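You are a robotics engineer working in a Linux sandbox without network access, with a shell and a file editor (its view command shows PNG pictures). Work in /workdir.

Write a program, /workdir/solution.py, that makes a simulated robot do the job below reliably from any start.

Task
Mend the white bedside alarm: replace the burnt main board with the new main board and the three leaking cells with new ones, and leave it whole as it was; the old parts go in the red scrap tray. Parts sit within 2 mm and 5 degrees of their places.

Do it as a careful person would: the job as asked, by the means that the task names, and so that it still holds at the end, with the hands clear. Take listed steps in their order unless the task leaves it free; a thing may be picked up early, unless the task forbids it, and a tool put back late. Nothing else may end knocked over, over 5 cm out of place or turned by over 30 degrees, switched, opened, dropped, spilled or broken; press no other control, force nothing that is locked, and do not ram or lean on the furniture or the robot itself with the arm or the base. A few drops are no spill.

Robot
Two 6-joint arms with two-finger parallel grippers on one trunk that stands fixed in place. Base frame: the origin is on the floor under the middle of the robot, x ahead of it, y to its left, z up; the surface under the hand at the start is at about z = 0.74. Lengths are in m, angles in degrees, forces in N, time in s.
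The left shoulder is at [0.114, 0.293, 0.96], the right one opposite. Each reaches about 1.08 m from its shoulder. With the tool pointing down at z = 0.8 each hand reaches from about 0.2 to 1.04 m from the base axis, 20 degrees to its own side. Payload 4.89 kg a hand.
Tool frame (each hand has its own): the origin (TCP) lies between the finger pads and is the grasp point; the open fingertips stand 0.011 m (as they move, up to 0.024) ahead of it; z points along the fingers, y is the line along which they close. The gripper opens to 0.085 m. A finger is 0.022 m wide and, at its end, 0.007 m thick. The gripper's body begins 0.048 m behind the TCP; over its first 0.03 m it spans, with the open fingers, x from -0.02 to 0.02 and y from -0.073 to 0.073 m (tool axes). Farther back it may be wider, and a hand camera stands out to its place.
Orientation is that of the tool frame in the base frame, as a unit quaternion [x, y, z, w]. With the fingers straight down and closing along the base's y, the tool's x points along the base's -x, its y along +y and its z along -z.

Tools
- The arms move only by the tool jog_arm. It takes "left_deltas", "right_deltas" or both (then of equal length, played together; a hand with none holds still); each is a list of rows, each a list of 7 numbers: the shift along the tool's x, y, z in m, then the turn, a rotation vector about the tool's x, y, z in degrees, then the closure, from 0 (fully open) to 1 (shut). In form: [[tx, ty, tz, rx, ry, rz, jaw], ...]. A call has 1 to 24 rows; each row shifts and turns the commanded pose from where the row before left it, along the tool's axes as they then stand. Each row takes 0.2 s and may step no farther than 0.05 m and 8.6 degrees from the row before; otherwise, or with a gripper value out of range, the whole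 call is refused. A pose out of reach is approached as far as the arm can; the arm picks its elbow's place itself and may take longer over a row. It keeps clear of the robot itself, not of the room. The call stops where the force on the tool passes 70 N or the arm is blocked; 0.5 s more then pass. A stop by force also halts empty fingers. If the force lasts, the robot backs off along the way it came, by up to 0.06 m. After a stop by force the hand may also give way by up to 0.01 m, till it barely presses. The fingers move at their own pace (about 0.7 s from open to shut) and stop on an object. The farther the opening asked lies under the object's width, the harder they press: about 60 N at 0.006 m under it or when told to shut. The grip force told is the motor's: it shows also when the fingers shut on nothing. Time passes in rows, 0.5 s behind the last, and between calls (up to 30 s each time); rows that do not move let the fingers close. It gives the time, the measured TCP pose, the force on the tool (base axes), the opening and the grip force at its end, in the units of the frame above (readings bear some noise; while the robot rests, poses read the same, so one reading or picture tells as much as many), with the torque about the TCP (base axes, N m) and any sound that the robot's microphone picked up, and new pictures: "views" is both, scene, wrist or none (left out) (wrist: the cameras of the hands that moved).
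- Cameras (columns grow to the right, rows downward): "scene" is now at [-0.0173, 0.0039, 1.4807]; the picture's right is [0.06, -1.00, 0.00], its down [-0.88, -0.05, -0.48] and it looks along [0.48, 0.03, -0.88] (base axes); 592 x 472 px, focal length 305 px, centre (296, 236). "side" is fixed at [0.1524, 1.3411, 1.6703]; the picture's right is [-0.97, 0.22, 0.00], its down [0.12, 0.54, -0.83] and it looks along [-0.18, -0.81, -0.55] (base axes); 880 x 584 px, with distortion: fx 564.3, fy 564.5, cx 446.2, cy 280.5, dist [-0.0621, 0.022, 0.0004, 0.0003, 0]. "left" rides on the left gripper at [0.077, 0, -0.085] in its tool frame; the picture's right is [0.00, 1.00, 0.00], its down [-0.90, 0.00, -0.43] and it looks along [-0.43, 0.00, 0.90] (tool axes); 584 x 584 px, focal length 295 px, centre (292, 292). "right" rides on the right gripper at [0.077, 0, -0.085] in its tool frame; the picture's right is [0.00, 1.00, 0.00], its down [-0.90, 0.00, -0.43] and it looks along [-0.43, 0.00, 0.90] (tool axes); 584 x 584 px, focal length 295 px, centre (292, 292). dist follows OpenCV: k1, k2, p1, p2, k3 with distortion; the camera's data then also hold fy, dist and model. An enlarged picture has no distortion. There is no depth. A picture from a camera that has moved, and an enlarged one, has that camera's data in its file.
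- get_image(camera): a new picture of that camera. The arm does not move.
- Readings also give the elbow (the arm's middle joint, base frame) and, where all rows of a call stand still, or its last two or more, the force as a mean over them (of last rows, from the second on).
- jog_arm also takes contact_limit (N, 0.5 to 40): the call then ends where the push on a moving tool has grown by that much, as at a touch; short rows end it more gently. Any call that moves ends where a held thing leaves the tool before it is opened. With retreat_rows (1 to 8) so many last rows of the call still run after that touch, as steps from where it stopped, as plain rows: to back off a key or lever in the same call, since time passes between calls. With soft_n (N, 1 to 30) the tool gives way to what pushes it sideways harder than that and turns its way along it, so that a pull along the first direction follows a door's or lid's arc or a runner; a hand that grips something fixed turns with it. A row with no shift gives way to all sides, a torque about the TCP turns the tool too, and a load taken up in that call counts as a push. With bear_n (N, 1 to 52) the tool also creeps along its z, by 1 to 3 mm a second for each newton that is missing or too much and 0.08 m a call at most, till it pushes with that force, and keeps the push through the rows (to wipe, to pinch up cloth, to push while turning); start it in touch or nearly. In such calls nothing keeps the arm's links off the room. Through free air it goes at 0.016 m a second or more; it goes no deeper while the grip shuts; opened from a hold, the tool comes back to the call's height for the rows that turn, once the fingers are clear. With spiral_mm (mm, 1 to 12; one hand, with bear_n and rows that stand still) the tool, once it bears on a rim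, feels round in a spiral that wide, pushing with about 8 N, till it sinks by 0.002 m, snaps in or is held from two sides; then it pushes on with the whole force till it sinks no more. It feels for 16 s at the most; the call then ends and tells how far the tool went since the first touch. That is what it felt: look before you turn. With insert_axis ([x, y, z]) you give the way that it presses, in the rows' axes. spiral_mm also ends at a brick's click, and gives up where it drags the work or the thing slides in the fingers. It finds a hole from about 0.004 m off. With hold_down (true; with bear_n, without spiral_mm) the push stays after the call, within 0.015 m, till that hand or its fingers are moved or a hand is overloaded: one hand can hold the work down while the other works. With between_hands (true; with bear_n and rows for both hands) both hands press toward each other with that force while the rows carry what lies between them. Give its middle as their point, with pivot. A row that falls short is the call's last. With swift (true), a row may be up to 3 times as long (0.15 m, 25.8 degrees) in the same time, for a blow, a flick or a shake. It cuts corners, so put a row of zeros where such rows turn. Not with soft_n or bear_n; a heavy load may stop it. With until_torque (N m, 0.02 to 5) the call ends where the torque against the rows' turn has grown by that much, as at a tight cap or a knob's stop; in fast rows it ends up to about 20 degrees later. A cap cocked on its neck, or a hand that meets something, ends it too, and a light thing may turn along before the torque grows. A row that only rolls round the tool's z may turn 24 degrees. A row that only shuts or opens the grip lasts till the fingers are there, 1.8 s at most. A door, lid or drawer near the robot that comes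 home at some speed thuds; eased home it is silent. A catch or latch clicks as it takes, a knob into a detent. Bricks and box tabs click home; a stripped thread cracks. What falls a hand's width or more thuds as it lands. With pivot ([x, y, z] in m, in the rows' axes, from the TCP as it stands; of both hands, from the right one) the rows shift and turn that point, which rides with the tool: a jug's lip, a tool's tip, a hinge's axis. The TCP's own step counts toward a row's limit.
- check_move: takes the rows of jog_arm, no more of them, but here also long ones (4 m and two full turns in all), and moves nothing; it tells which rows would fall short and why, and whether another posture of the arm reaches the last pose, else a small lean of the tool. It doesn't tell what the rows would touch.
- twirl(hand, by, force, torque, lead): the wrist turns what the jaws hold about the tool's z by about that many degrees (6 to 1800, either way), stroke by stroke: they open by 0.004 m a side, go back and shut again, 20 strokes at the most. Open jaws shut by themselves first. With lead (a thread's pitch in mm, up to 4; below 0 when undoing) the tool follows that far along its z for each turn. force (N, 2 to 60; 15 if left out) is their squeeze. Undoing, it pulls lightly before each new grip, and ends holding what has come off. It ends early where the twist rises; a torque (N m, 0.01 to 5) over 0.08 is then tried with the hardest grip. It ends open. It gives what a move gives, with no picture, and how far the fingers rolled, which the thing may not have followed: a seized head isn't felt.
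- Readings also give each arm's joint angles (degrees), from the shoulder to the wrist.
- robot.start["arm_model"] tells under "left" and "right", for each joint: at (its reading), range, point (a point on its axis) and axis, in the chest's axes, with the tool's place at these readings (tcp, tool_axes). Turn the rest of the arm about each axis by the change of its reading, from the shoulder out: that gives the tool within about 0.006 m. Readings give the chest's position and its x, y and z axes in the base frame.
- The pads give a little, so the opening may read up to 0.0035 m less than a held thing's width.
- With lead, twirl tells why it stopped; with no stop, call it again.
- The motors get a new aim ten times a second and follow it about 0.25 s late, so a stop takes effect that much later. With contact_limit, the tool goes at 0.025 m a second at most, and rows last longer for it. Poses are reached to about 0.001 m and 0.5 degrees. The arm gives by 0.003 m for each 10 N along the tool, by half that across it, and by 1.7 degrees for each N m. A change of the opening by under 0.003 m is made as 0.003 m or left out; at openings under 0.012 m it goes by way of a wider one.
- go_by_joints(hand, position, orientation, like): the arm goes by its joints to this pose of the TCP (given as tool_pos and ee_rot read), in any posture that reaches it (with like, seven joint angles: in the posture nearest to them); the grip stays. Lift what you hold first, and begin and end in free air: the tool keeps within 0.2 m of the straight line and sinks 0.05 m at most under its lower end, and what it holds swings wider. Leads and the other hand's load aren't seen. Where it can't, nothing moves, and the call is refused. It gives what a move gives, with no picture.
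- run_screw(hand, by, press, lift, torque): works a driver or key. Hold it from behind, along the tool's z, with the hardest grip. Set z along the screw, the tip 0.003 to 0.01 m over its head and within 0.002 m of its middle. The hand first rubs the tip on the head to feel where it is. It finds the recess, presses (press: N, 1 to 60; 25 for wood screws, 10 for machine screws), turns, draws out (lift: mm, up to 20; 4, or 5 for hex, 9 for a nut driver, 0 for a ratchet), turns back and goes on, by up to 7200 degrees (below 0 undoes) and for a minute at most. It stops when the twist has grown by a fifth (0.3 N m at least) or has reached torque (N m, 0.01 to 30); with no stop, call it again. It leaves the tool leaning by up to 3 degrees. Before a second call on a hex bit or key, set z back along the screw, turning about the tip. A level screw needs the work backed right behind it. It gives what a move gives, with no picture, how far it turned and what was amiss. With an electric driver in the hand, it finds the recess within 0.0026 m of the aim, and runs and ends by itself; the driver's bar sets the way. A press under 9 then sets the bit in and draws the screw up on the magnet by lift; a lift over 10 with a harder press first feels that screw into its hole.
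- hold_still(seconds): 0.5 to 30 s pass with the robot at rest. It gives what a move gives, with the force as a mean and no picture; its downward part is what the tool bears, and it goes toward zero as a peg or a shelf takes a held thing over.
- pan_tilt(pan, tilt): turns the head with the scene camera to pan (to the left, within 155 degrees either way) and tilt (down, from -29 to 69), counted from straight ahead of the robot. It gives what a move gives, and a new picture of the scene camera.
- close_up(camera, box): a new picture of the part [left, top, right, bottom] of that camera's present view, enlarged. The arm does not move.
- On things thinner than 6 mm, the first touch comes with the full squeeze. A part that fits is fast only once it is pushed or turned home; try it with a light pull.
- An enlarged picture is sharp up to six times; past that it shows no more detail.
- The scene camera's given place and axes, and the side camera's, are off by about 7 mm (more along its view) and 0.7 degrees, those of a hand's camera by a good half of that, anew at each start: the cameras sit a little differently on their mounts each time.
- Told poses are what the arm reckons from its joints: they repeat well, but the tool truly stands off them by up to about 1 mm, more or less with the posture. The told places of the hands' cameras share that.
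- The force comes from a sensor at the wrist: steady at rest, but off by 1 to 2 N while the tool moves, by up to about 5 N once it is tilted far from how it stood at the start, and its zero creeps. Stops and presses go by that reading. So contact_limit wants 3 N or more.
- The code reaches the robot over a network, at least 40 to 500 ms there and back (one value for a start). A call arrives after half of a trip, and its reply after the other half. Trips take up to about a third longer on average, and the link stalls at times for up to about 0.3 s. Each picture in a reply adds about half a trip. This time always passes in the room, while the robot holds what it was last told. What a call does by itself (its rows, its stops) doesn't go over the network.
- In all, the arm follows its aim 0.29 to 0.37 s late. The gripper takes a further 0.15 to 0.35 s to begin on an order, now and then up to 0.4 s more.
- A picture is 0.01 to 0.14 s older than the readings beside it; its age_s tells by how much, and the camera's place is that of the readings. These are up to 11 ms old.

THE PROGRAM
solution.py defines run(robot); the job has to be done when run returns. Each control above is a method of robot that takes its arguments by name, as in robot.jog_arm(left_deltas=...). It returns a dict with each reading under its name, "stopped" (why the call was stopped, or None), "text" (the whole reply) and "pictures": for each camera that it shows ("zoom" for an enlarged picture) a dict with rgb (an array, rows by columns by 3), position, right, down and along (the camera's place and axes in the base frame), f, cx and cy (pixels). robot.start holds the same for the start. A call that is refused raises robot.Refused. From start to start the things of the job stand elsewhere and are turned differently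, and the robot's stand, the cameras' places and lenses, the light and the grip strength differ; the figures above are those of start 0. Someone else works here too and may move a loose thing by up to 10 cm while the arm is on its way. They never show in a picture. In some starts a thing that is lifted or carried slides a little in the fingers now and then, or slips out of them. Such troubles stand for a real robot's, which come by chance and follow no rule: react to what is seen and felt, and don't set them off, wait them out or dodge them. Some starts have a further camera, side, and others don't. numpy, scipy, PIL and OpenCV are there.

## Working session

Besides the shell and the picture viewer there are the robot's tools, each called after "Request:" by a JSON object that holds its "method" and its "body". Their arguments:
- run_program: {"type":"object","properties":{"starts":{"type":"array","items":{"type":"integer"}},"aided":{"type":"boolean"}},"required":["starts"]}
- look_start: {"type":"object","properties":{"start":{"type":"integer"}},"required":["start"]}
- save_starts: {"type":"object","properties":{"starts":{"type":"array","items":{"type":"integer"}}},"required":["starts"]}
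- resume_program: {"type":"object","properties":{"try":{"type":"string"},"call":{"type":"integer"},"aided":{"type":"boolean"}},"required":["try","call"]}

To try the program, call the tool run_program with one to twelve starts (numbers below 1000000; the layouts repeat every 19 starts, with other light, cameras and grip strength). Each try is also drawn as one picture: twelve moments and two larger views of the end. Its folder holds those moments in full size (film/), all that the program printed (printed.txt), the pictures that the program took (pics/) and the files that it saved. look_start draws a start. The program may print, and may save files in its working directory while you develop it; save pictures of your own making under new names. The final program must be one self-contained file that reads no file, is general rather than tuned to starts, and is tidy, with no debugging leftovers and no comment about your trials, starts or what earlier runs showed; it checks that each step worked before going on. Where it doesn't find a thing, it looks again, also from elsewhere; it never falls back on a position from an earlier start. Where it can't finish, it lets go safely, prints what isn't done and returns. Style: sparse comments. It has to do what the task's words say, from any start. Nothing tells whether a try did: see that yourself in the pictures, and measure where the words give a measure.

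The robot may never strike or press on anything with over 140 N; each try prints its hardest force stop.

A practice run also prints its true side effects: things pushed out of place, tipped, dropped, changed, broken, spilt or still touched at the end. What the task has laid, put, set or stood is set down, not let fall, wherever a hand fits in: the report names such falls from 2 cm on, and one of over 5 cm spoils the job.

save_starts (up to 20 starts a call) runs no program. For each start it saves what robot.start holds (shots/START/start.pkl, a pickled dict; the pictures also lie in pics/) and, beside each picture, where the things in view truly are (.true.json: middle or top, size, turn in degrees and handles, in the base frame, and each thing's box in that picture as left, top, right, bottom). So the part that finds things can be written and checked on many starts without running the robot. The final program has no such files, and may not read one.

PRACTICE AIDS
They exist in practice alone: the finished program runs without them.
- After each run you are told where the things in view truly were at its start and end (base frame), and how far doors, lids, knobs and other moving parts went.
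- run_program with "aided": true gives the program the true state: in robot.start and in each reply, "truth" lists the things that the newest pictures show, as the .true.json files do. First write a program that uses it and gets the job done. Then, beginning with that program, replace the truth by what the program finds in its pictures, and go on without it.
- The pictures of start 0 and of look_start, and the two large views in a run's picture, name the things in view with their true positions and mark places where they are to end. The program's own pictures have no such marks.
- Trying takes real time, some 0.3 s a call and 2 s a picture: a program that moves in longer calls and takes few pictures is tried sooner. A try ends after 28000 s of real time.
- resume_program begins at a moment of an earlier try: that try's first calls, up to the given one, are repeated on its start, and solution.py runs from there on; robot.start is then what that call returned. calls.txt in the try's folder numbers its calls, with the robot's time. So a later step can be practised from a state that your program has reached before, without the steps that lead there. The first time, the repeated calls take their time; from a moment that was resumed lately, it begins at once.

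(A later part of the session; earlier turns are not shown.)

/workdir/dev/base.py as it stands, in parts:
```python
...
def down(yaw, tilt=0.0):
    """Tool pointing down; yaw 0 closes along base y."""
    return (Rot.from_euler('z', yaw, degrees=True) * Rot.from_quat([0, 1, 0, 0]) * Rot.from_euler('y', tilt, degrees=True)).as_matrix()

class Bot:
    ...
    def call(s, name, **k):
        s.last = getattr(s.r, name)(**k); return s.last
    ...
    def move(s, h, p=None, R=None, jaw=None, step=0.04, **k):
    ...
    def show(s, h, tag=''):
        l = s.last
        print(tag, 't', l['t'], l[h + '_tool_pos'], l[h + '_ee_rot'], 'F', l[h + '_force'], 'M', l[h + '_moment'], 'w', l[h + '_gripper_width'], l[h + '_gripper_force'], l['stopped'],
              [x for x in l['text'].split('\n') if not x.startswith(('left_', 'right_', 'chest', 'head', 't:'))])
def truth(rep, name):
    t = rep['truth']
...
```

View /workdir/pics/a.png

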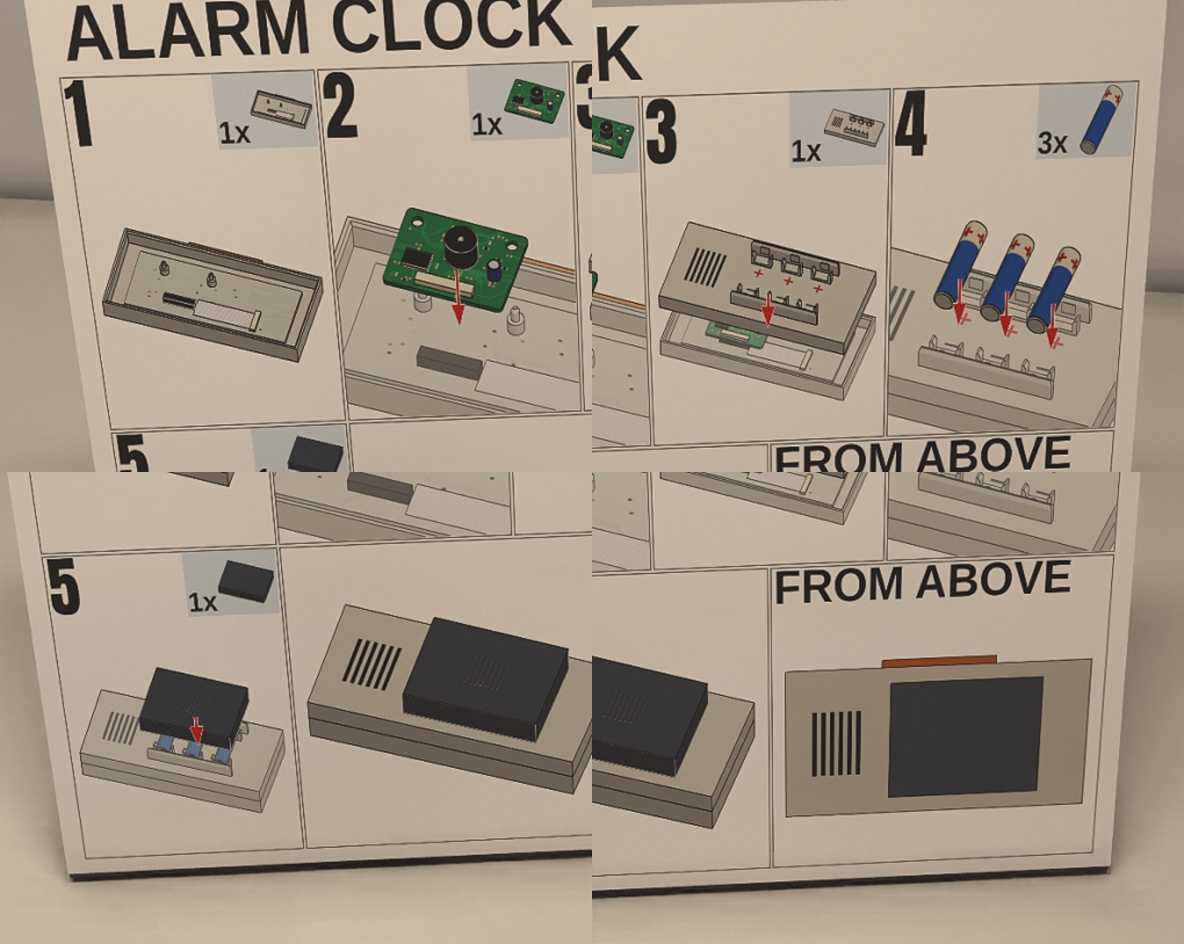

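View /workdir/pics/b.png

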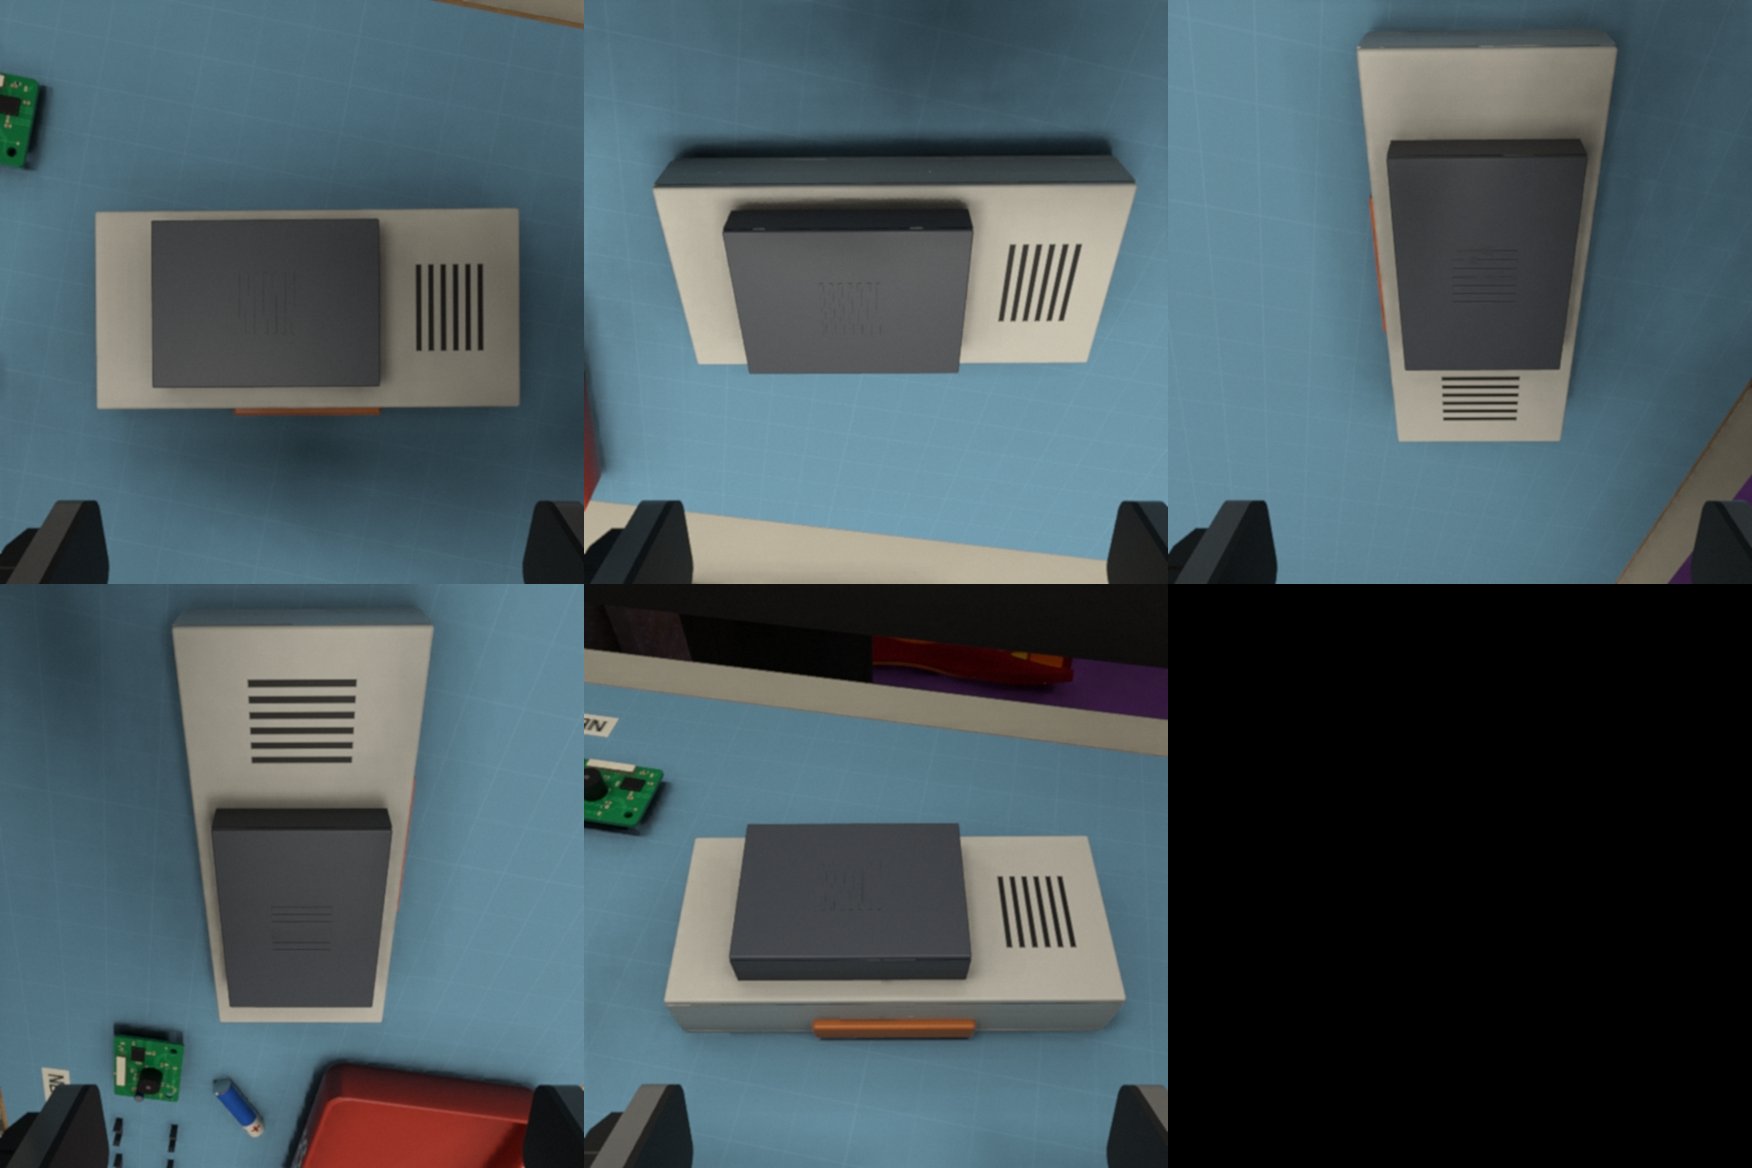

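```bash
cd /workdir; cat dev/base.py > solution.py; cat >> solution.py <<'E'
def run(robot):
    b = Bot(robot)
    b.move('right', [0.45, -0.3, 1.05])
    b.move('left', [0.42, 0.36, 0.80], down(0)); b.show('left')
    for jaw in (0, 0.15, 0.3, 0.45, 0.6, 0.8, 0.95):
        b.move('left', [0.42, 0.36, 0.782], down(0), jaw=jaw)
        b.call('jog_arm', left_deltas=[[0,0,0,0,0,0,jaw]]*4); b.show('left', 'pre')
        b.call('jog_arm', left_deltas=[[0,0,0.001,0,0,0,jaw]]*24, contact_limit=4); b.show('left', f'touch {jaw}')
        b.call('hold_still', seconds=0.5); b.show('left', 'hold')
    b.move('left', [0.42, 0.36, 0.9], down(0), jaw=0)
    lid = np.array([0.394, 0.159, 0.785]); R = down(-79)
    b.move('left', lid + [0, 0, 0.08], R, jaw=0.15)
    b.move('left', [lid[0], lid[1], 0.801], R, views='wrist'); b.show('left')
    b.call('jog_arm', left_deltas=[[0,0,0,0,0,0,0.45]], views='wrist'); b.jaw['left'] = 0.45; b.show('left', 'grip')
    for i in range(8):
        b.call('jog_arm', left_deltas=[[0,0,-0.002,0,0,0,0.45]]*2+[[0,0,0,0,0,0,0.45]]*2); b.show('left', 'pull')
    r = robot.get_image(camera='side'); print([(t['name'], t.get('centre')) for t in r['truth']])
    robot.close_up(camera='side', box=[200, 280, 320, 380])
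    robot.close_up(camera='scene', box=[190, 170, 290, 260])
E
```

```text
(no output)
```

Request:
{"method": "run_program", "body": {"starts": [0], "aided": true}}

```text
start 0: the program ran to its end; ended at 81 s after 45 calls; force stops 0; side effects: ck lid is still touched; picture: runs/003_start0/film.png
truly, at the start (base frame, m): clock front case middle [0.393, 0.173, 0.759], turned -79.0 degrees; new main board middle [0.34, 0.033, 0.764], turned -90.0 degrees; clock back shell middle [0.391, 0.173, 0.775], turned -79.0 degrees; new cell middle [0.391, 0.005, 0.756], turned -144.0 degrees; new cell middle [0.265, -0.076, 0.756], turned 31.0 degrees; new cell middle [0.348, -0.213, 0.745], turned 40.0 degrees; battery bay lid middle [0.394, 0.159, 0.785], turned -79.0 degrees; red scrap tray top [0.49, -0.032, 0.755], turned -90.0 degrees; scrap tray middle [0.49, -0.032, 0.764], turned -90.0 degrees; leaflet middle [0.765, 0.066, 0.873], turned -82.0 degrees; project board middle [0.415, 0.173, 0.75], turned -90.0 degrees; teal t-shirt middle [0.594, 0.687, 0.776], its own corners (two of the hem, then the upper outer ends) [[0.539, 0.642, 0.741], [0.576, 0.758, 0.741], [0.517, 0.687, 0.744], [0.618, 0.607, 0.741]], the middle of its top edge [0.553, 0.607, 0.762], 14% lying open
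truly, at the end (base frame, m): clock front case middle [0.394, 0.174, 0.791], turned -79.0 degrees; new main board middle [0.34, 0.033, 0.764], turned -90.0 degrees; clock back shell middle [0.392, 0.173, 0.807], turned -79.0 degrees; new cell middle [0.391, 0.005, 0.756], turned -144.0 degrees; new cell middle [0.265, -0.076, 0.756], turned 31.0 degrees; new cell middle [0.348, -0.213, 0.745], turned 40.0 degrees; battery bay lid middle [0.395, 0.16, 0.817], turned -79.0 degrees; red scrap tray top [0.49, -0.032, 0.755], turned -90.0 degrees; project board middle [0.415, 0.173, 0.75], turned -90.0 degrees; scrap tray middle [0.49, -0.032, 0.764], turned -90.0 degrees; banana plug middle [0.454, -0.452, 0.746], turned 0.0 degrees; banana plug middle [0.416, -0.452, 0.746], turned 0.0 degrees; banana plug middle [0.374, -0.452, 0.746], turned 0.0 degrees; banana plug middle [0.336, -0.452, 0.746], turned 0.0 degrees; folded grey t-shirt middle [0.664, -0.391, 0.769], turned -89.0 degrees; leaflet middle [0.765, 0.066, 0.873], turned -82.0 degrees
0.3] M [-0.19, 0.01, 0.02] w 0.0728 0.1 None ["left joints allow a turn about the tool's z of: [110.0, -230.0]"]
grip t 67.6 [0.3942, 0.1587, 0.8011] [0.637, 0.771, 0.002, 0.0] F [0.3, 0.8, -0.4] M [-0.12, 0.03, 0.01] w 0.0551 58.7 None ["left joints allow a turn about the tool's z of: [110.0, -230.0]"]
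pull t 69.2 [0.3942, 0.1586, 0.8051] [0.637, 0.771, 0.002, 0.001] F [0.6, 0.4, -2.6] M [-0.08, 0.07, 0.0] w 0.0551 59.2 None ["left joints allow a turn about the tool's z of: [110.0, -230.0]"]
pull t 70.8 [0.3941, 0.1587, 0.8089] [0.637, 0.771, 0.002, 0.001] F [0.1, -0.1, -2.9] M [0.01, 0.02, 0.0] w 0.0551 58.8 None ["left joints allow a turn about the tool's z of: [110.0, -230.0]"]
pull t 72.4 [0.3942, 0.1587, 0.813] [0.637, 0.771, 0.002, 0.001] F [0.2, 0.4, -2.5] M [-0.08, 0.02, 0.0] w 0.0551 58.6 None ["left joints allow a turn about the tool's z of: [110.0, -230.0]"]
pull t 74.0 [0.3945, 0.1587, 0.817] [0.637, 0.771, 0.002, 0.001] F [-0.2, 0.2, -3.4] M [-0.04, -0.02, -0.01] w 0.0551 59.3 None ["left joints allow a turn about the tool's z of: [110.0, -230.0]"]
pull t 75.7 [0.3945, 0.1586, 0.8214] [0.637, 0.771, 0.002, 0.001] F [-0.5, 0.7, -2.9] M [-0.11, -0.08, -0.01] w 0.0551 58.7 None ["left joints allow a turn about the tool's z of: [110.0, -230.0]"]
pull t 77.3 [0.3945, 0.1588, 0.8251] [0.637, 0.771, 0.002, 0.001] F [0.4, 0.0, -2.7] M [-0.01, 0.05, 0.0] w 0.0551 58.2 None ["left joints allow a turn about the tool's z of: [110.0, -230.0]"]
pull t 78.9 [0.3945, 0.1587, 0.8292] [0.637, 0.771, 0.002, 0.001] F [-0.2, 1.1, -2.8] M [-0.17, -0.03, 0.0] w 0.0551 58.5 None ["left joints allow a turn about the tool's z of: [110.0, -230.0]"]
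pull t 80.5 [0.3945, 0.1587, 0.833] [0.637, 0.771, 0.002, 0.001] F [-0.1, 0.7, -2.3] M [-0.11, 0.0, 0.0] w 0.0551 58.3 None ["left joints allow a turn about the tool's z of: [110.0, -230.0]"]
[('clock front case', [0.394, 0.174, 0.791]), ('new main board', [0.34, 0.033, 0.764]), ('clock back shell', [0.392, 0.173, 0.807]), ('new cell', [0.391, 0.005, 0.756]), ('new cell', [0.265, -0.076, 0.756]), ('new cell', [0.348, -0.213, 0.745]), ('battery bay lid', [0.395, 0.16, 0.817]), ('red scrap tray', None), ('project board', [0.415, 0.173, 0.75]), ('scrap tray', [0.49, -0.032, 0.764]), ('banana plug', [0.454, -0.452, 0.746]), ('banana plug', [0.416, -0.452, 0.746]), ('banana plug', [0.374, -0.452, 0.746]), ('banana plug', [0.336, -0.452, 0.746]), ('folded grey t-shirt', [0.664, -0.391, 0.769]), ('leaflet', [0.765, 0.066, 0.873])]
```

```bash
cd /workdir; cut -c1-260 runs/003_start0/printed.txt | sed 's/"left joints allow[^"]*"//' | head -24
```

```text
 t 5.1 [0.4201, 0.3606, 0.8] [0.0, 1.0, 0.001, 0.0] F [-0.5, 0.3, -0.8] M [-0.03, -0.08, 0.01] w 0.0853 0.0 None []
pre t 7.7 [0.4199, 0.3598, 0.7822] [0.0, 1.0, 0.0, 0.0] F [-1.2, 0.1, -0.8] M [-0.01, -0.16, 0.01] w 0.0853 0.1 None []
touch 0 t 12.7 [0.4197, 0.3597, 0.7619] [0.0, 1.0, 0.0, 0.0] F [-0.3, 0.6, -0.4] M [-0.08, -0.05, 0.01] w 0.0853 0.0 stopped in row 22 (left hand): the force on the tool changed by as much as was asked; the commanded pose now lies on the row's line, as far alo
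hold t 13.8 [0.4197, 0.3598, 0.762] [0.0, 1.0, 0.0, 0.0] F [-0.1, 0.6, -0.6] M [-0.08, -0.01, 0.01] w 0.0853 0.1 None []
pre t 17.1 [0.4198, 0.3599, 0.782] [0.0, 1.0, 0.0, 0.0] F [0.1, 0.4, -1.3] M [-0.04, 0.0, 0.01] w 0.0724 0.2 None []
touch 0.15 t 21.2 [0.4197, 0.3597, 0.7664] [0.0, 1.0, 0.0, 0.0] F [-0.5, 0.3, -0.6] M [-0.04, -0.07, 0.01] w 0.0724 0.0 stopped in row 17 (left hand): the force on the tool changed by as much as was asked; the commanded pose now lies on the row's line, as far 
hold t 22.4 [0.4198, 0.3597, 0.7665] [0.0, 1.0, 0.0, 0.0] F [-0.6, 0.3, -0.5] M [-0.03, -0.08, 0.02] w 0.0724 0.1 None []
pre t 25.7 [0.4205, 0.3603, 0.7824] [0.0, 1.0, 0.0, 0.0] F [0.1, -0.2, -0.9] M [0.05, 0.0, 0.0] w 0.0592 0.0 None []
touch 0.3 t 29.2 [0.4204, 0.3604, 0.7701] [0.0, 1.0, 0.0, 0.0] F [0.0, 0.3, -0.6] M [-0.04, 0.0, 0.01] w 0.0592 0.1 stopped in row 14 (left hand): the force on the tool changed by as much as was asked; the commanded pose now lies on the row's line, as far alon
hold t 30.3 [0.4204, 0.3604, 0.7701] [0.0, 1.0, 0.0, 0.0] F [-0.1, 0.3, -0.7] M [-0.03, -0.01, 0.01] w 0.0592 0.1 None []
pre t 33.6 [0.4196, 0.3604, 0.7823] [0.0, 1.0, 0.0, 0.0] F [0.4, 0.2, -1.2] M [-0.03, 0.06, -0.01] w 0.0473 0.0 None []
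touch 0.45 t 36.6 [0.4197, 0.3601, 0.7724] [0.0, 1.0, 0.0, 0.0] F [-0.4, 0.2, 0.3] M [-0.04, -0.04, 0.01] w 0.0473 0.1 stopped in row 12 (left hand): the force on the tool changed by as much as was asked; the commanded pose now lies on the row's line, as far a
hold t 37.7 [0.4197, 0.3602, 0.7724] [0.0, 1.0, 0.0, 0.0] F [-0.3, 0.3, -0.1] M [-0.04, -0.05, 0.01] w 0.0473 0.0 None []
pre t 41.0 [0.4199, 0.3594, 0.7823] [0.0, 1.0, 0.0, 0.0] F [0.0, 0.5, -1.1] M [-0.07, 0.01, 0.0] w 0.0343 0.1 None []
touch 0.6 t 43.7 [0.4198, 0.3595, 0.7743] [0.0, 1.0, 0.0, 0.0] F [0.1, 0.5, 0.2] M [-0.04, -0.02, 0.01] w 0.0343 0.2 stopped in row 10 (left hand): the force on the tool changed by as much as was asked; the commanded pose now lies on the row's line, as far alo
hold t 45.0 [0.4198, 0.3595, 0.7743] [0.0, 1.0, 0.0, 0.0] F [-0.1, 0.3, -0.1] M [-0.03, -0.01, 0.01] w 0.0343 0.1 None []
pre t 48.3 [0.4206, 0.3602, 0.7822] [0.0, 1.0, 0.0, 0.0] F [-0.2, -0.2, -1.0] M [0.03, -0.04, 0.0] w 0.0173 0.0 None []
touch 0.8 t 50.9 [0.4204, 0.3602, 0.7752] [0.0, 1.0, 0.0, 0.0] F [-0.3, 0.6, -0.3] M [-0.1, -0.02, 0.02] w 0.0173 0.0 stopped in row 10 (left hand): the force on the tool changed by as much as was asked; the commanded pose now lies on the row's line, as far al
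hold t 52.0 [0.4206, 0.3602, 0.7752] [0.0, 1.0, 0.0, 0.0] F [0.0, 0.7, -0.7] M [-0.08, -0.01, 0.01] w 0.0173 0.0 None []
pre t 55.3 [0.4195, 0.3602, 0.782] [0.0, 1.0, 0.0, 0.0] F [0.0, 0.3, -1.3] M [-0.04, 0.0, 0.0] w 0.0048 0.0 None []
touch 0.95 t 57.8 [0.4194, 0.36, 0.7752] [0.0, 1.0, 0.0, 0.0] F [-1.6, 0.3, 3.5] M [-0.07, -0.02, 0.01] w 0.0048 0.6 stopped in row 9 (left hand): the force on the tool changed by as much as was asked; the commanded pose now lies on the row's line, as far alon
hold t 58.9 [0.4194, 0.36, 0.7752] [0.0, 1.0, 0.0, 0.0] F [0.0, 0.4, -0.3] M [-0.05, 0.0, 0.01] w 0.0048 0.2 None []
 t 65.2 [0.3943, 0.1587, 0.801] [0.637, 0.771, 0.002, 0.0] F [0.1, 1.3, -0.3] M [-0.19, 0.01, 0.02] w 0.0728 0.1 None []
grip t 67.6 [0.3942, 0.1587, 0.8011] [0.637, 0.771, 0.002, 0.0] F [0.3, 0.8, -0.4] M [-0.12, 0.03, 0.01] w 0.0551 58.7 None []
```

```bash
cd /workdir; cat >> dev/base.py <<'E'
def tip(w):
    s = np.sin(np.radians(-5.4)) + w / 2 / 0.05715
    return 0.011 + 0.05715 * (np.sqrt(1 - s * s) - np.cos(np.radians(40.6)))
def jawof(w): return float(np.clip(1 - w / 0.0855, 0, 1))
class Frame:
    def __init__(s, x, y, yaw):
        s.o = np.array([x, y, 0.]); s.yaw = yaw; s.R = Rot.from_euler('z', yaw, degrees=True).as_matrix()
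    def __call__(s, u, v, z): return s.o + s.R @ [u, v, z]
def tr(robot, cam='side'):
    r = robot.get_image(camera=cam)
    print('  TRUTH', [(t['name'], t.get('centre'), t.get('yaw'), t.get('tilt')) for t in r['truth'] if any(k in t['name'] for k in ('cell', 'clock', 'main', 'lid'))])
    return r
E
python3 - <<'E'
s=open('/workdir/dev/base.py').read()
s=s.replace("""l[h + '_gripper_force'], l['stopped'],
              [x for x in l['text'].split('\\n') if not x.startswith(('left_', 'right_', 'chest', 'head', 't:'))])""","""l[h + '_gripper_force'], (l['stopped'] or '')[:110],
              [x for x in l['text'].split('\\n') if not x.startswith(('left', 'right', 'chest', 'head', 't:', 'stopped'))])""")
open('/workdir/dev/base.py','w').write(s)
E
cat dev/base.py > solution.py; cat >> solution.py <<'E'
def run(robot):
    b = Bot(robot)
    C = Frame(0.391, 0.173, -79)
    b.move('right', [0.45, -0.1, 1.0])
    RL = down(C.yaw + 180, 55)
    pl = C(-0.052, 0, 0.762) - RL[:, 2] * tip(0.07)
    b.move('left', pl + [0, 0, 0.15], down(C.yaw + 180 - 60, 20)); b.show('left')
    b.move('left', pl - RL[:, 2] * 0.06, RL); b.show('left'); print(b.last['left_joint angles'])
    b.move('left', pl, RL, step=0.015, views='wrist'); b.show('left')
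    b.move('left', jaw=0.3, views='wrist'); b.show('left', 'grip')
    RR = down(C.yaw + 180)
    b.move('right', C(0.014, 0, 0.9), RR, jaw=0.15, views='both'); b.show('right'); print(b.last['right_joint angles'])
    b.move('right', C(0.014, 0, 0.801), RR, step=0.015, views='both'); b.show('right')
    b.move('right', jaw=0.45); b.show('right', 'grip')
    for i in range(12):
        b.call('jog_arm', right_deltas=[[0,0,-0.001,0,0,0,0.45]]*2+[[0,0,0,0,0,0,0.45]]*2); b.show('right', 'pull'); print('      L', b.last['left_force'], b.last['left_tool_pos'])
    tr(robot)
    robot.close_up(camera='scene', box=[190, 170, 290, 260])
E
```

```text
(no output)
```

Request:
{"method": "run_program", "body": {"starts": [0], "aided": true}}

```text
start 0: the program ran to its end; ended at 38 s after 22 calls; force stops 0; side effects: ck case is still touched; ck back is still touched; ck lid is still touched; picture: runs/004_start0/film.png
truly, at the start (base frame, m): clock front case middle [0.393, 0.173, 0.759], turned -79.0 degrees; new main board middle [0.34, 0.033, 0.764], turned -90.0 degrees; clock back shell middle [0.391, 0.173, 0.775], turned -79.0 degrees; new cell middle [0.391, 0.005, 0.756], turned -144.0 degrees; new cell middle [0.265, -0.076, 0.756], turned 31.0 degrees; new cell middle [0.348, -0.213, 0.745], turned 40.0 degrees; battery bay lid middle [0.394, 0.159, 0.785], turned -79.0 degrees; red scrap tray top [0.49, -0.032, 0.755], turned -90.0 degrees; scrap tray middle [0.49, -0.032, 0.764], turned -90.0 degrees; leaflet middle [0.765, 0.066, 0.873], turned -82.0 degrees; project board middle [0.415, 0.173, 0.75], turned -90.0 degrees; teal t-shirt middle [0.594, 0.687, 0.776], its own corners (two of the hem, then the upper outer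 ends) [[0.539, 0.642, 0.741], [0.576, 0.758, 0.741], [0.517, 0.687, 0.744], [0.618, 0.607, 0.741]], the middle of its top edge [0.553, 0.607, 0.762], 14% lying open
truly, at the end (base frame, m): clock front case middle [0.393, 0.173, 0.759], turned -79.0 degrees; new main board middle [0.34, 0.033, 0.764], turned -90.0 degrees; clock back shell middle [0.391, 0.173, 0.775], turned -79.0 degrees; new cell middle [0.391, 0.005, 0.756], turned -144.0 degrees; new cell middle [0.265, -0.076, 0.756], turned 31.0 degrees; new cell middle [0.348, -0.213, 0.745], turned 40.0 degrees; battery bay lid middle [0.394, 0.159, 0.808], turned -79.0 degrees; leaking cell middle [0.389, 0.183, 0.784], turned -79.0 degrees; leaking cell middle [0.399, 0.136, 0.784], turned -79.0 degrees; red scrap tray top [0.49, -0.032, 0.755], turned -90.0 degrees; project board middle [0.415, 0.173, 0.75], turned -90.0 degrees; scrap tray middle [0.49, -0.032, 0.764], turned -90.0 degrees; leaflet middle [0.765, 0.066, 0.873], turned -82.0 degrees
, 0.8012] [0.772, -0.636, 0.0, 0.0] F [0.2, 0.0, -2.2] M [0.02, -0.01, 0.02] w 0.0551 58.8  []
      L [-0.7, 0.2, 0.3] [0.3783, 0.2372, 0.772]
pull t 21.6 [0.394, 0.1592, 0.8026] [0.771, -0.637, 0.002, 0.002] F [0.5, 0.8, -6.3] M [-0.15, -0.09, 0.01] w 0.0551 58.4  []
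      L [-1.2, -0.9, 4.8] [0.3783, 0.2368, 0.7728]
pull t 23.2 [0.3941, 0.1593, 0.8033] [0.771, -0.637, 0.003, 0.003] F [0.5, 1.0, -10.1] M [-0.07, -0.05, 0.01] w 0.0551 58.4  []
      L [-1.1, -1.1, 7.7] [0.3784, 0.2368, 0.7733]
pull t 24.8 [0.3942, 0.1591, 0.8048] [0.772, -0.636, 0.003, 0.003] F [0.2, 0.7, -12.0] M [-0.09, -0.04, -0.05] w 0.0551 59.0  []
      L [-1.2, -1.0, 8.6] [0.3784, 0.2366, 0.7738]
pull t 26.4 [0.394, 0.159, 0.8109] [0.772, -0.636, -0.001, 0.0] F [0.2, -0.1, 0.0] M [0.01, 0.04, 0.0] w 0.0551 58.5  ['heard: pop']
      L [-0.6, 0.3, 0.4] [0.3785, 0.237, 0.7718]
pull t 28.0 [0.3937, 0.1589, 0.8126] [0.772, -0.636, 0.0, 0.001] F [0.0, -0.2, -0.4] M [0.02, 0.0, 0.0] w 0.0551 58.5  []
      L [0.0, 0.7, 0.8] [0.3785, 0.2371, 0.7718]
pull t 29.6 [0.3938, 0.1591, 0.8147] [0.772, -0.636, 0.0, 0.001] F [-0.1, 0.4, -0.4] M [-0.05, -0.02, 0.0] w 0.0551 58.3  []
      L [0.1, -0.1, -0.7] [0.3785, 0.2371, 0.7718]
pull t 31.2 [0.3938, 0.1591, 0.8166] [0.772, -0.636, 0.0, 0.001] F [0.1, 0.0, -0.4] M [0.0, 0.02, 0.0] w 0.0551 58.2  []
      L [0.3, 0.8, -0.6] [0.3785, 0.2371, 0.7718]
pull t 32.9 [0.3936, 0.159, 0.8185] [0.772, -0.636, 0.0, 0.001] F [-0.1, -0.1, -0.5] M [0.02, -0.01, 0.0] w 0.0551 58.6  []
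      L [0.0, 1.2, -0.3] [0.3785, 0.2371, 0.7718]
pull t 34.5 [0.3938, 0.1592, 0.8206] [0.772, -0.636, 0.0, 0.001] F [0.4, -0.2, -0.5] M [0.03, 0.06, -0.01] w 0.0551 58.1  []
      L [-0.2, -0.2, -0.4] [0.3785, 0.2371, 0.7718]
pull t 36.1 [0.3938, 0.1589, 0.8224] [0.772, -0.636, 0.0, 0.001] F [-0.2, -0.2, -0.7] M [0.04, -0.03, 0.0] w 0.0551 59.0  []
      L [0.0, 1.2, -0.3] [0.3785, 0.2371, 0.7718]
pull t 37.7 [0.3937, 0.1591, 0.8245] [0.772, -0.636, 0.0, 0.001] F [0.2, -0.1, -0.4] M [0.01, 0.03, -0.01] w 0.0551 58.2  []
      L [-0.2, 0.0, -0.3] [0.3785, 0.2371, 0.7718]
  TRUTH [('clock front case', [0.393, 0.173, 0.759], -79.0, 0), ('new main board', [0.34, 0.033, 0.764], -90.0, 0), ('clock back shell', [0.391, 0.173, 0.775], -79.0, 0), ('new cell', [0.391, 0.005, 0.756], -144.0, 0), ('new cell', [0.265, -0.076, 0.756], 31.0, 0), ('new cell', [0.348, -0.213, 0.745], 40.0, 0), ('battery bay lid', [0.394, 0.159, 0.808], -79.0, 1), ('leaking cell', [0.389, 0.183, 0.784], -79.0, 0)]
```

```bash
cd /workdir; cut -c1-300 $(ls -d runs/* | tail -1)/printed.txt | head -24
```

```text
 t 4.2 [0.378, 0.2376, 0.921] [-0.344, 0.922, -0.059, -0.164] F [-0.7, 0.9, -0.7] M [-0.12, -0.03, 0.03] w 0.0853 0.0  []
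 t 6.8 [0.37, 0.2852, 0.8062] [0.683, -0.566, 0.357, 0.292] F [-0.8, 0.9, -0.7] M [-0.15, 0.01, 0.0] w 0.0853 0.0  []
[-41.2, 7.9, 0.0, 156.7, 128.9, 44.8, 44.4]
 t 8.5 [0.3785, 0.2369, 0.7715] [0.684, -0.563, 0.358, 0.296] F [-0.7, 0.3, -0.6] M [-0.1, 0.04, 0.0] w 0.0853 0.1  []
grip t 10.2 [0.3784, 0.2373, 0.772] [0.684, -0.563, 0.358, 0.296] F [-0.7, -0.1, -0.8] M [-0.18, 0.0, 0.03] w 0.07 58.5  []
 t 13.6 [0.3938, 0.1594, 0.9004] [0.772, -0.635, -0.001, 0.001] F [0.1, -0.2, -0.3] M [0.03, 0.0, 0.02] w 0.0724 0.1  []
[48.5, 29.7, 0.0, 88.7, 118.2, 89.9, -52.6]
 t 15.9 [0.3938, 0.1595, 0.8008] [0.772, -0.636, -0.001, 0.001] F [-0.1, 0.1, 0.0] M [-0.01, 0.0, 0.03] w 0.0724 0.1  []
grip t 18.4 [0.394, 0.1593, 0.801] [0.772, -0.636, 0.0, 0.0] F [0.6, -0.2, 0.1] M [0.05, 0.01, 0.03] w 0.0551 58.7  []
pull t 20.0 [0.394, 0.1594, 0.8012] [0.772, -0.636, 0.0, 0.0] F [0.2, 0.0, -2.2] M [0.02, -0.01, 0.02] w 0.0551 58.8  []
      L [-0.7, 0.2, 0.3] [0.3783, 0.2372, 0.772]
pull t 21.6 [0.394, 0.1592, 0.8026] [0.771, -0.637, 0.002, 0.002] F [0.5, 0.8, -6.3] M [-0.15, -0.09, 0.01] w 0.0551 58.4  []
      L [-1.2, -0.9, 4.8] [0.3783, 0.2368, 0.7728]
pull t 23.2 [0.3941, 0.1593, 0.8033] [0.771, -0.637, 0.003, 0.003] F [0.5, 1.0, -10.1] M [-0.07, -0.05, 0.01] w 0.0551 58.4  []
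      L [-1.1, -1.1, 7.7] [0.3784, 0.2368, 0.7733]
pull t 24.8 [0.3942, 0.1591, 0.8048] [0.772, -0.636, 0.003, 0.003] F [0.2, 0.7, -12.0] M [-0.09, -0.04, -0.05] w 0.0551 59.0  []
      L [-1.2, -1.0, 8.6] [0.3784, 0.2366, 0.7738]
pull t 26.4 [0.394, 0.159, 0.8109] [0.772, -0.636, -0.001, 0.0] F [0.2, -0.1, 0.0] M [0.01, 0.04, 0.0] w 0.0551 58.5  ['heard: pop']
      L [-0.6, 0.3, 0.4] [0.3785, 0.237, 0.7718]
pull t 28.0 [0.3937, 0.1589, 0.8126] [0.772, -0.636, 0.0, 0.001] F [0.0, -0.2, -0.4] M [0.02, 0.0, 0.0] w 0.0551 58.5  []
      L [0.0, 0.7, 0.8] [0.3785, 0.2371, 0.7718]
pull t 29.6 [0.3938, 0.1591, 0.8147] [0.772, -0.636, 0.0, 0.001] F [-0.1, 0.4, -0.4] M [-0.05, -0.02, 0.0] w 0.0551 58.3  []
      L [0.1, -0.1, -0.7] [0.3785, 0.2371, 0.7718]
pull t 31.2 [0.3938, 0.1591, 0.8166] [0.772, -0.636, 0.0, 0.001] F [0.1, 0.0, -0.4] M [0.0, 0.02, 0.0] w 0.0551 58.2  []
```

```bash
cd /workdir; cat dev/base.py > solution.py; cat >> solution.py <<'E'
def look(b, h, c, R, dist=0.13, zoom=None):
    ax = R @ np.array([-0.43, 0, 0.9])
    b.move(h, c - ax * dist - R @ np.array([0.077, 0, -0.085]), R, views='wrist')
    if zoom: b.r.close_up(camera=h, box=zoom)
def run(robot):
    b = Bot(robot); b.jaw = {'left': 0.3, 'right': 0.45}
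    C = Frame(0.391, 0.173, -79); RR = down(C.yaw + 180)
    b.move('right', C(0.014, 0, 0.86), RR)
    b.move('right', C(0.09, -0.1, 0.86)*0 + [0.30, 0.12, 0.86], RR)
    b.move('right', [0.30, 0.12, 0.785], RR)
    b.move('right', [0.30, 0.12, 0.765], RR, step=0.002, contact_limit=4); b.show('right', 'set')
    b.move('right', jaw=0.15)
    b.move('right', [0.30, 0.12, 0.88], RR)
    look(b, 'right', C(0.014, 0, 0.785), down(C.yaw + 180, 25), 0.2, [192, 192, 392, 392]); b.show('right')
    tr(robot, 'right')
    look(b, 'right', C(0.014, 0, 0.785), down(C.yaw + 90, 0), 0.18, [192, 192, 392, 392]); b.show('right')
    look(b, 'right', C(0.014, 0, 0.785), down(C.yaw + 90, 55), 0.2, [192, 192, 392, 392]); b.show('right')
    robot.close_up(camera='scene', box=[200, 190, 290, 260])
    robot.get_image(camera='left')
    R = down(C.yaw + 90)
    b.move('right', C(0.038, 0, 0.86), R, jaw=jawof(0.02)); b.show('right')
    b.move('right', C(0.038, 0, 0.7795+0.0242), R, step=0.01, views='both'); b.show('right')
    b.move('right', jaw=1.0, views='wrist'); b.show('right', 'grip')
    for i in range(10):
        b.call('jog_arm', right_deltas=[[0,0,-0.001,0,0,0,1]]*2+[[0,0,0,0,0,0,1]]*2); b.show('right', 'pull')
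    tr(robot, 'right')
E
```

```text
(no output)
```

Request:
{"method": "resume_program", "body": {"try": "runs/004_start0", "call": 20, "aided": true}}

```text
start 0: the program ran to its end; ended at 77 s after 29 calls; force stops 0; side effects: ck case is still touched; ck back is still touched; ck cell old2 is still touched; picture: runs/005_start0/film.png
truly, at the start (base frame, m): clock front case middle [0.393, 0.173, 0.759], turned -79.0 degrees; new main board middle [0.34, 0.033, 0.764], turned -90.0 degrees; clock back shell middle [0.391, 0.173, 0.775], turned -79.0 degrees; new cell middle [0.391, 0.005, 0.756], turned -144.0 degrees; new cell middle [0.265, -0.076, 0.756], turned 31.0 degrees; new cell middle [0.348, -0.213, 0.745], turned 40.0 degrees; battery bay lid middle [0.394, 0.159, 0.785], turned -79.0 degrees; red scrap tray top [0.49, -0.032, 0.755], turned -90.0 degrees; scrap tray middle [0.49, -0.032, 0.764], turned -90.0 degrees; leaflet middle [0.765, 0.066, 0.873], turned -82.0 degrees; project board middle [0.415, 0.173, 0.75], turned -90.0 degrees; teal t-shirt middle [0.594, 0.687, 0.776], its own corners (two of the hem, then the upper outer ends) [[0.539, 0.642, 0.741], [0.576, 0.758, 0.741], [0.517, 0.687, 0.744], [0.618, 0.607, 0.741]], the middle of its top edge [0.553, 0.607, 0.762], 14% lying open
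truly, at the end (base frame, m): clock front case middle [0.393, 0.173, 0.759], turned -79.0 degrees; new main board middle [0.34, 0.033, 0.764], turned -90.0 degrees; clock back shell middle [0.391, 0.173, 0.775], turned -79.0 degrees; new cell middle [0.391, 0.005, 0.756], turned -144.0 degrees; new cell middle [0.265, -0.076, 0.756], turned 31.0 degrees; new cell middle [0.348, -0.213, 0.745], turned 40.0 degrees; battery bay lid middle [0.299, 0.119, 0.758], turned -79.0 degrees; leaking cell middle [0.389, 0.183, 0.784], turned -79.0 degrees; leaking cell middle [0.394, 0.159, 0.784], turned -79.0 degrees; leaking cell middle [0.399, 0.136, 0.804], turned -79.0 degrees; red scrap tray top [0.49, -0.032, 0.755], turned -90.0 degrees; project board middle [0.415, 0.173, 0.75], turned -90.0 degrees; scrap tray middle [0.49, -0.032, 0.764], turned -90.0 degrees; leaflet middle [0.765, 0.066, 0.873], turned -82.0 degrees
94, 0.159, 0.784], -79.0, 0), ('leaking cell', [0.399, 0.136, 0.784], -79.0, 0)]
 t 51.6 [0.3933, 0.1598, 0.8625] [-0.094, 0.996, 0.003, 0.002] F [0.2, -0.1, -0.4] M [0.01, 0.04, 0.01] w 0.0728 0.0  []
 t 54.0 [0.4653, 0.1728, 0.8477] [-0.086, 0.884, -0.046, -0.456] F [-0.3, -0.5, 1.6] M [0.01, -0.21, -0.03] w 0.0731 0.0  []
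 t 57.0 [0.3978, 0.1361, 0.8598] [-0.096, 0.995, -0.003, -0.002] F [0.4, -0.4, -0.4] M [0.06, 0.06, 0.0] w 0.0201 0.1  []
 t 59.0 [0.398, 0.1355, 0.8063] [-0.097, 0.995, 0.003, -0.002] F [-0.1, -1.4, 3.6] M [0.08, -0.06, 0.02] w 0.0197 0.0  []
grip t 60.7 [0.3981, 0.1355, 0.8037] [-0.097, 0.995, 0.003, -0.002] F [-0.1, -0.2, 0.1] M [0.01, 0.08, 0.01] w 0.0099 59.5  []
pull t 62.4 [0.3982, 0.1353, 0.8044] [-0.097, 0.995, 0.003, -0.002] F [0.1, 0.0, -2.3] M [0.0, -0.01, 0.01] w 0.0099 59.4  []
pull t 64.0 [0.3982, 0.1353, 0.806] [-0.097, 0.995, 0.003, -0.002] F [-0.2, -0.1, -5.9] M [0.01, -0.07, 0.02] w 0.0099 59.3  []
pull t 65.6 [0.3983, 0.1352, 0.807] [-0.097, 0.995, 0.003, -0.002] F [0.3, 0.4, -7.6] M [-0.02, -0.01, 0.02] w 0.0099 60.0  []
pull t 67.2 [0.3984, 0.1355, 0.8119] [-0.097, 0.995, 0.003, -0.002] F [0.3, 0.1, -0.5] M [-0.02, 0.05, 0.0] w 0.0099 60.2  ['heard: pop']
pull t 68.8 [0.3983, 0.1355, 0.8136] [-0.097, 0.995, 0.003, -0.002] F [0.2, 0.3, -0.3] M [-0.05, 0.03, 0.0] w 0.0099 60.1  []
pull t 70.4 [0.3983, 0.1353, 0.8158] [-0.097, 0.995, 0.003, -0.002] F [0.2, -0.3, -0.5] M [0.04, 0.02, -0.01] w 0.0099 59.3  []
pull t 72.0 [0.3982, 0.1353, 0.8176] [-0.097, 0.995, 0.003, -0.002] F [0.3, -0.3, -0.5] M [0.05, 0.03, -0.01] w 0.0099 59.5  []
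pull t 73.6 [0.3983, 0.1353, 0.8196] [-0.097, 0.995, 0.003, -0.002] F [0.3, 0.0, -0.6] M [0.0, 0.04, 0.0] w 0.0099 59.5  []
pull t 75.2 [0.3981, 0.1355, 0.8217] [-0.097, 0.995, 0.003, -0.002] F [-0.1, -0.2, -0.7] M [0.02, -0.01, -0.01] w 0.0099 58.9  []
pull t 76.8 [0.3982, 0.1352, 0.8237] [-0.097, 0.995, 0.003, -0.002] F [0.0, -0.2, -0.5] M [0.03, 0.0, -0.01] w 0.0099 59.9  []
  TRUTH [('clock front case', [0.393, 0.173, 0.759], -79.0, 0), ('new main board', [0.34, 0.033, 0.764], -90.0, 0), ('clock back shell', [0.391, 0.173, 0.775], -79.0, 0), ('new cell', [0.391, 0.005, 0.756], -144.0, 0), ('new cell', [0.265, -0.076, 0.756], 31.0, 0), ('new cell', [0.348, -0.213, 0.745], 40.0, 0), ('battery bay lid', [0.299, 0.119, 0.758], -79.0, 0), ('leaking cell', [0.389, 0.183, 0.784], -79.0, 0), ('leaking cell', [0.394, 0.159, 0.784], -79.0, 2), ('leaking cell', [0.399, 0.136, 0.804], -79.0, 0)]
```

```bash
cd /workdir; d=$(ls -d runs/* | tail -1); cut -c1-500 $d/printed.txt | head -9; ls $d/pics | grep png | tr '\n' ' '
```

```text
STOP stopped in row 8 (right hand): the force on the tool changed by as much as was asked; the commanded pose now lies on the row's line, as far along as the tool got
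set t 43.5 [0.2995, 0.1197, 0.7755] [0.772, -0.636, -0.001, -0.002] F [0.5, 0.1, 0.5] M [0.0, 0.06, 0.01] w 0.0551 58.9 stopped in row 8 (right hand): the force on the tool changed by as much as was asked; the commanded pose now l []
 t 47.9 [0.3883, 0.1901, 0.874] [0.752, -0.622, 0.163, 0.141] F [0.1, 0.0, 0.6] M [-0.06, 0.04, -0.02] w 0.0728 0.0  []
  TRUTH [('clock front case', [0.393, 0.173, 0.759], -79.0, 0), ('new main board', [0.34, 0.033, 0.764], -90.0, 0), ('clock back shell', [0.391, 0.173, 0.775], -79.0, 0), ('new cell', [0.391, 0.005, 0.756], -144.0, 0), ('new cell', [0.265, -0.076, 0.756], 31.0, 0), ('new cell', [0.348, -0.213, 0.745], 40.0, 0), ('battery bay lid', [0.299, 0.119, 0.758], -79.0, 0), ('leaking cell', [0.389, 0.183, 0.784], -79.0, 0), ('leaking cell', [0.394, 0.159, 0.784], -79.0, 0), ('leaking cell', [0.399, 0.136,
 t 51.6 [0.3933, 0.1598, 0.8625] [-0.094, 0.996, 0.003, 0.002] F [0.2, -0.1, -0.4] M [0.01, 0.04, 0.01] w 0.0728 0.0  []
 t 54.0 [0.4653, 0.1728, 0.8477] [-0.086, 0.884, -0.046, -0.456] F [-0.3, -0.5, 1.6] M [0.01, -0.21, -0.03] w 0.0731 0.0  []
 t 57.0 [0.3978, 0.1361, 0.8598] [-0.096, 0.995, -0.003, -0.002] F [0.4, -0.4, -0.4] M [0.06, 0.06, 0.0] w 0.0201 0.1  []
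 t 59.0 [0.398, 0.1355, 0.8063] [-0.097, 0.995, 0.003, -0.002] F [-0.1, -1.4, 3.6] M [0.08, -0.06, 0.02] w 0.0197 0.0  []
grip t 60.7 [0.3981, 0.1355, 0.8037] [-0.097, 0.995, 0.003, -0.002] F [-0.1, -0.2, 0.1] M [0.01, 0.08, 0.01] w 0.0099 59.5  []
035_right.png 036_zoom.png 037_right.png 038_right.png 040_zoom.png 041_right.png 042_zoom.png 043_zoom.png 044_left.png 047_right.png 047_scene.png 048_right.png 061_right.png 
```

```bash
cd /workdir; cat > dev/mont.py <<'E'
import sys,cv2,glob,numpy as np
def mont(ims,cols=3,size=500,out='/workdir/pics/a.png',labels=None):
    o=[]
    for k,i in enumerate(ims):
        s=size/max(i.shape[:2]); i=cv2.resize(i,None,fx=s,fy=s,interpolation=cv2.INTER_AREA if s<1 else cv2.INTER_CUBIC)
        if i.ndim==2: i=cv2.cvtColor(i,cv2.COLOR_GRAY2BGR)
        if labels: cv2.putText(i,str(labels[k]),(3,14),0,0.5,(0,255,255),1)
        o.append(i)
    H=max(i.shape[0] for i in o); W=max(i.shape[1] for i in o)
    o=[cv2.copyMakeBorder(i,0,H-i.shape[0],0,W-i.shape[1],0) for i in o]
    while len(o)%cols: o.append(o[0]*0)
    cv2.imwrite(out,np.vstack([np.hstack(o[k:k+cols]) for k in range(0,len(o),cols)]))
if __name__=='__main__':
    d=sorted(glob.glob('/workdir/runs/'+sys.argv[1]+'*'))[-1]
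    fs=[sorted(glob.glob(f'{d}/pics/{n}*.png'))[0] for n in sys.argv[4:]]
    mont([cv2.imread(f) for f in fs],int(sys.argv[2]),int(sys.argv[3]),labels=[f.split('/')[-1] for f in fs])
E
python3 dev/mont.py 005 3 560 036 040 042 044 048 061
```

```text
(no output)
```

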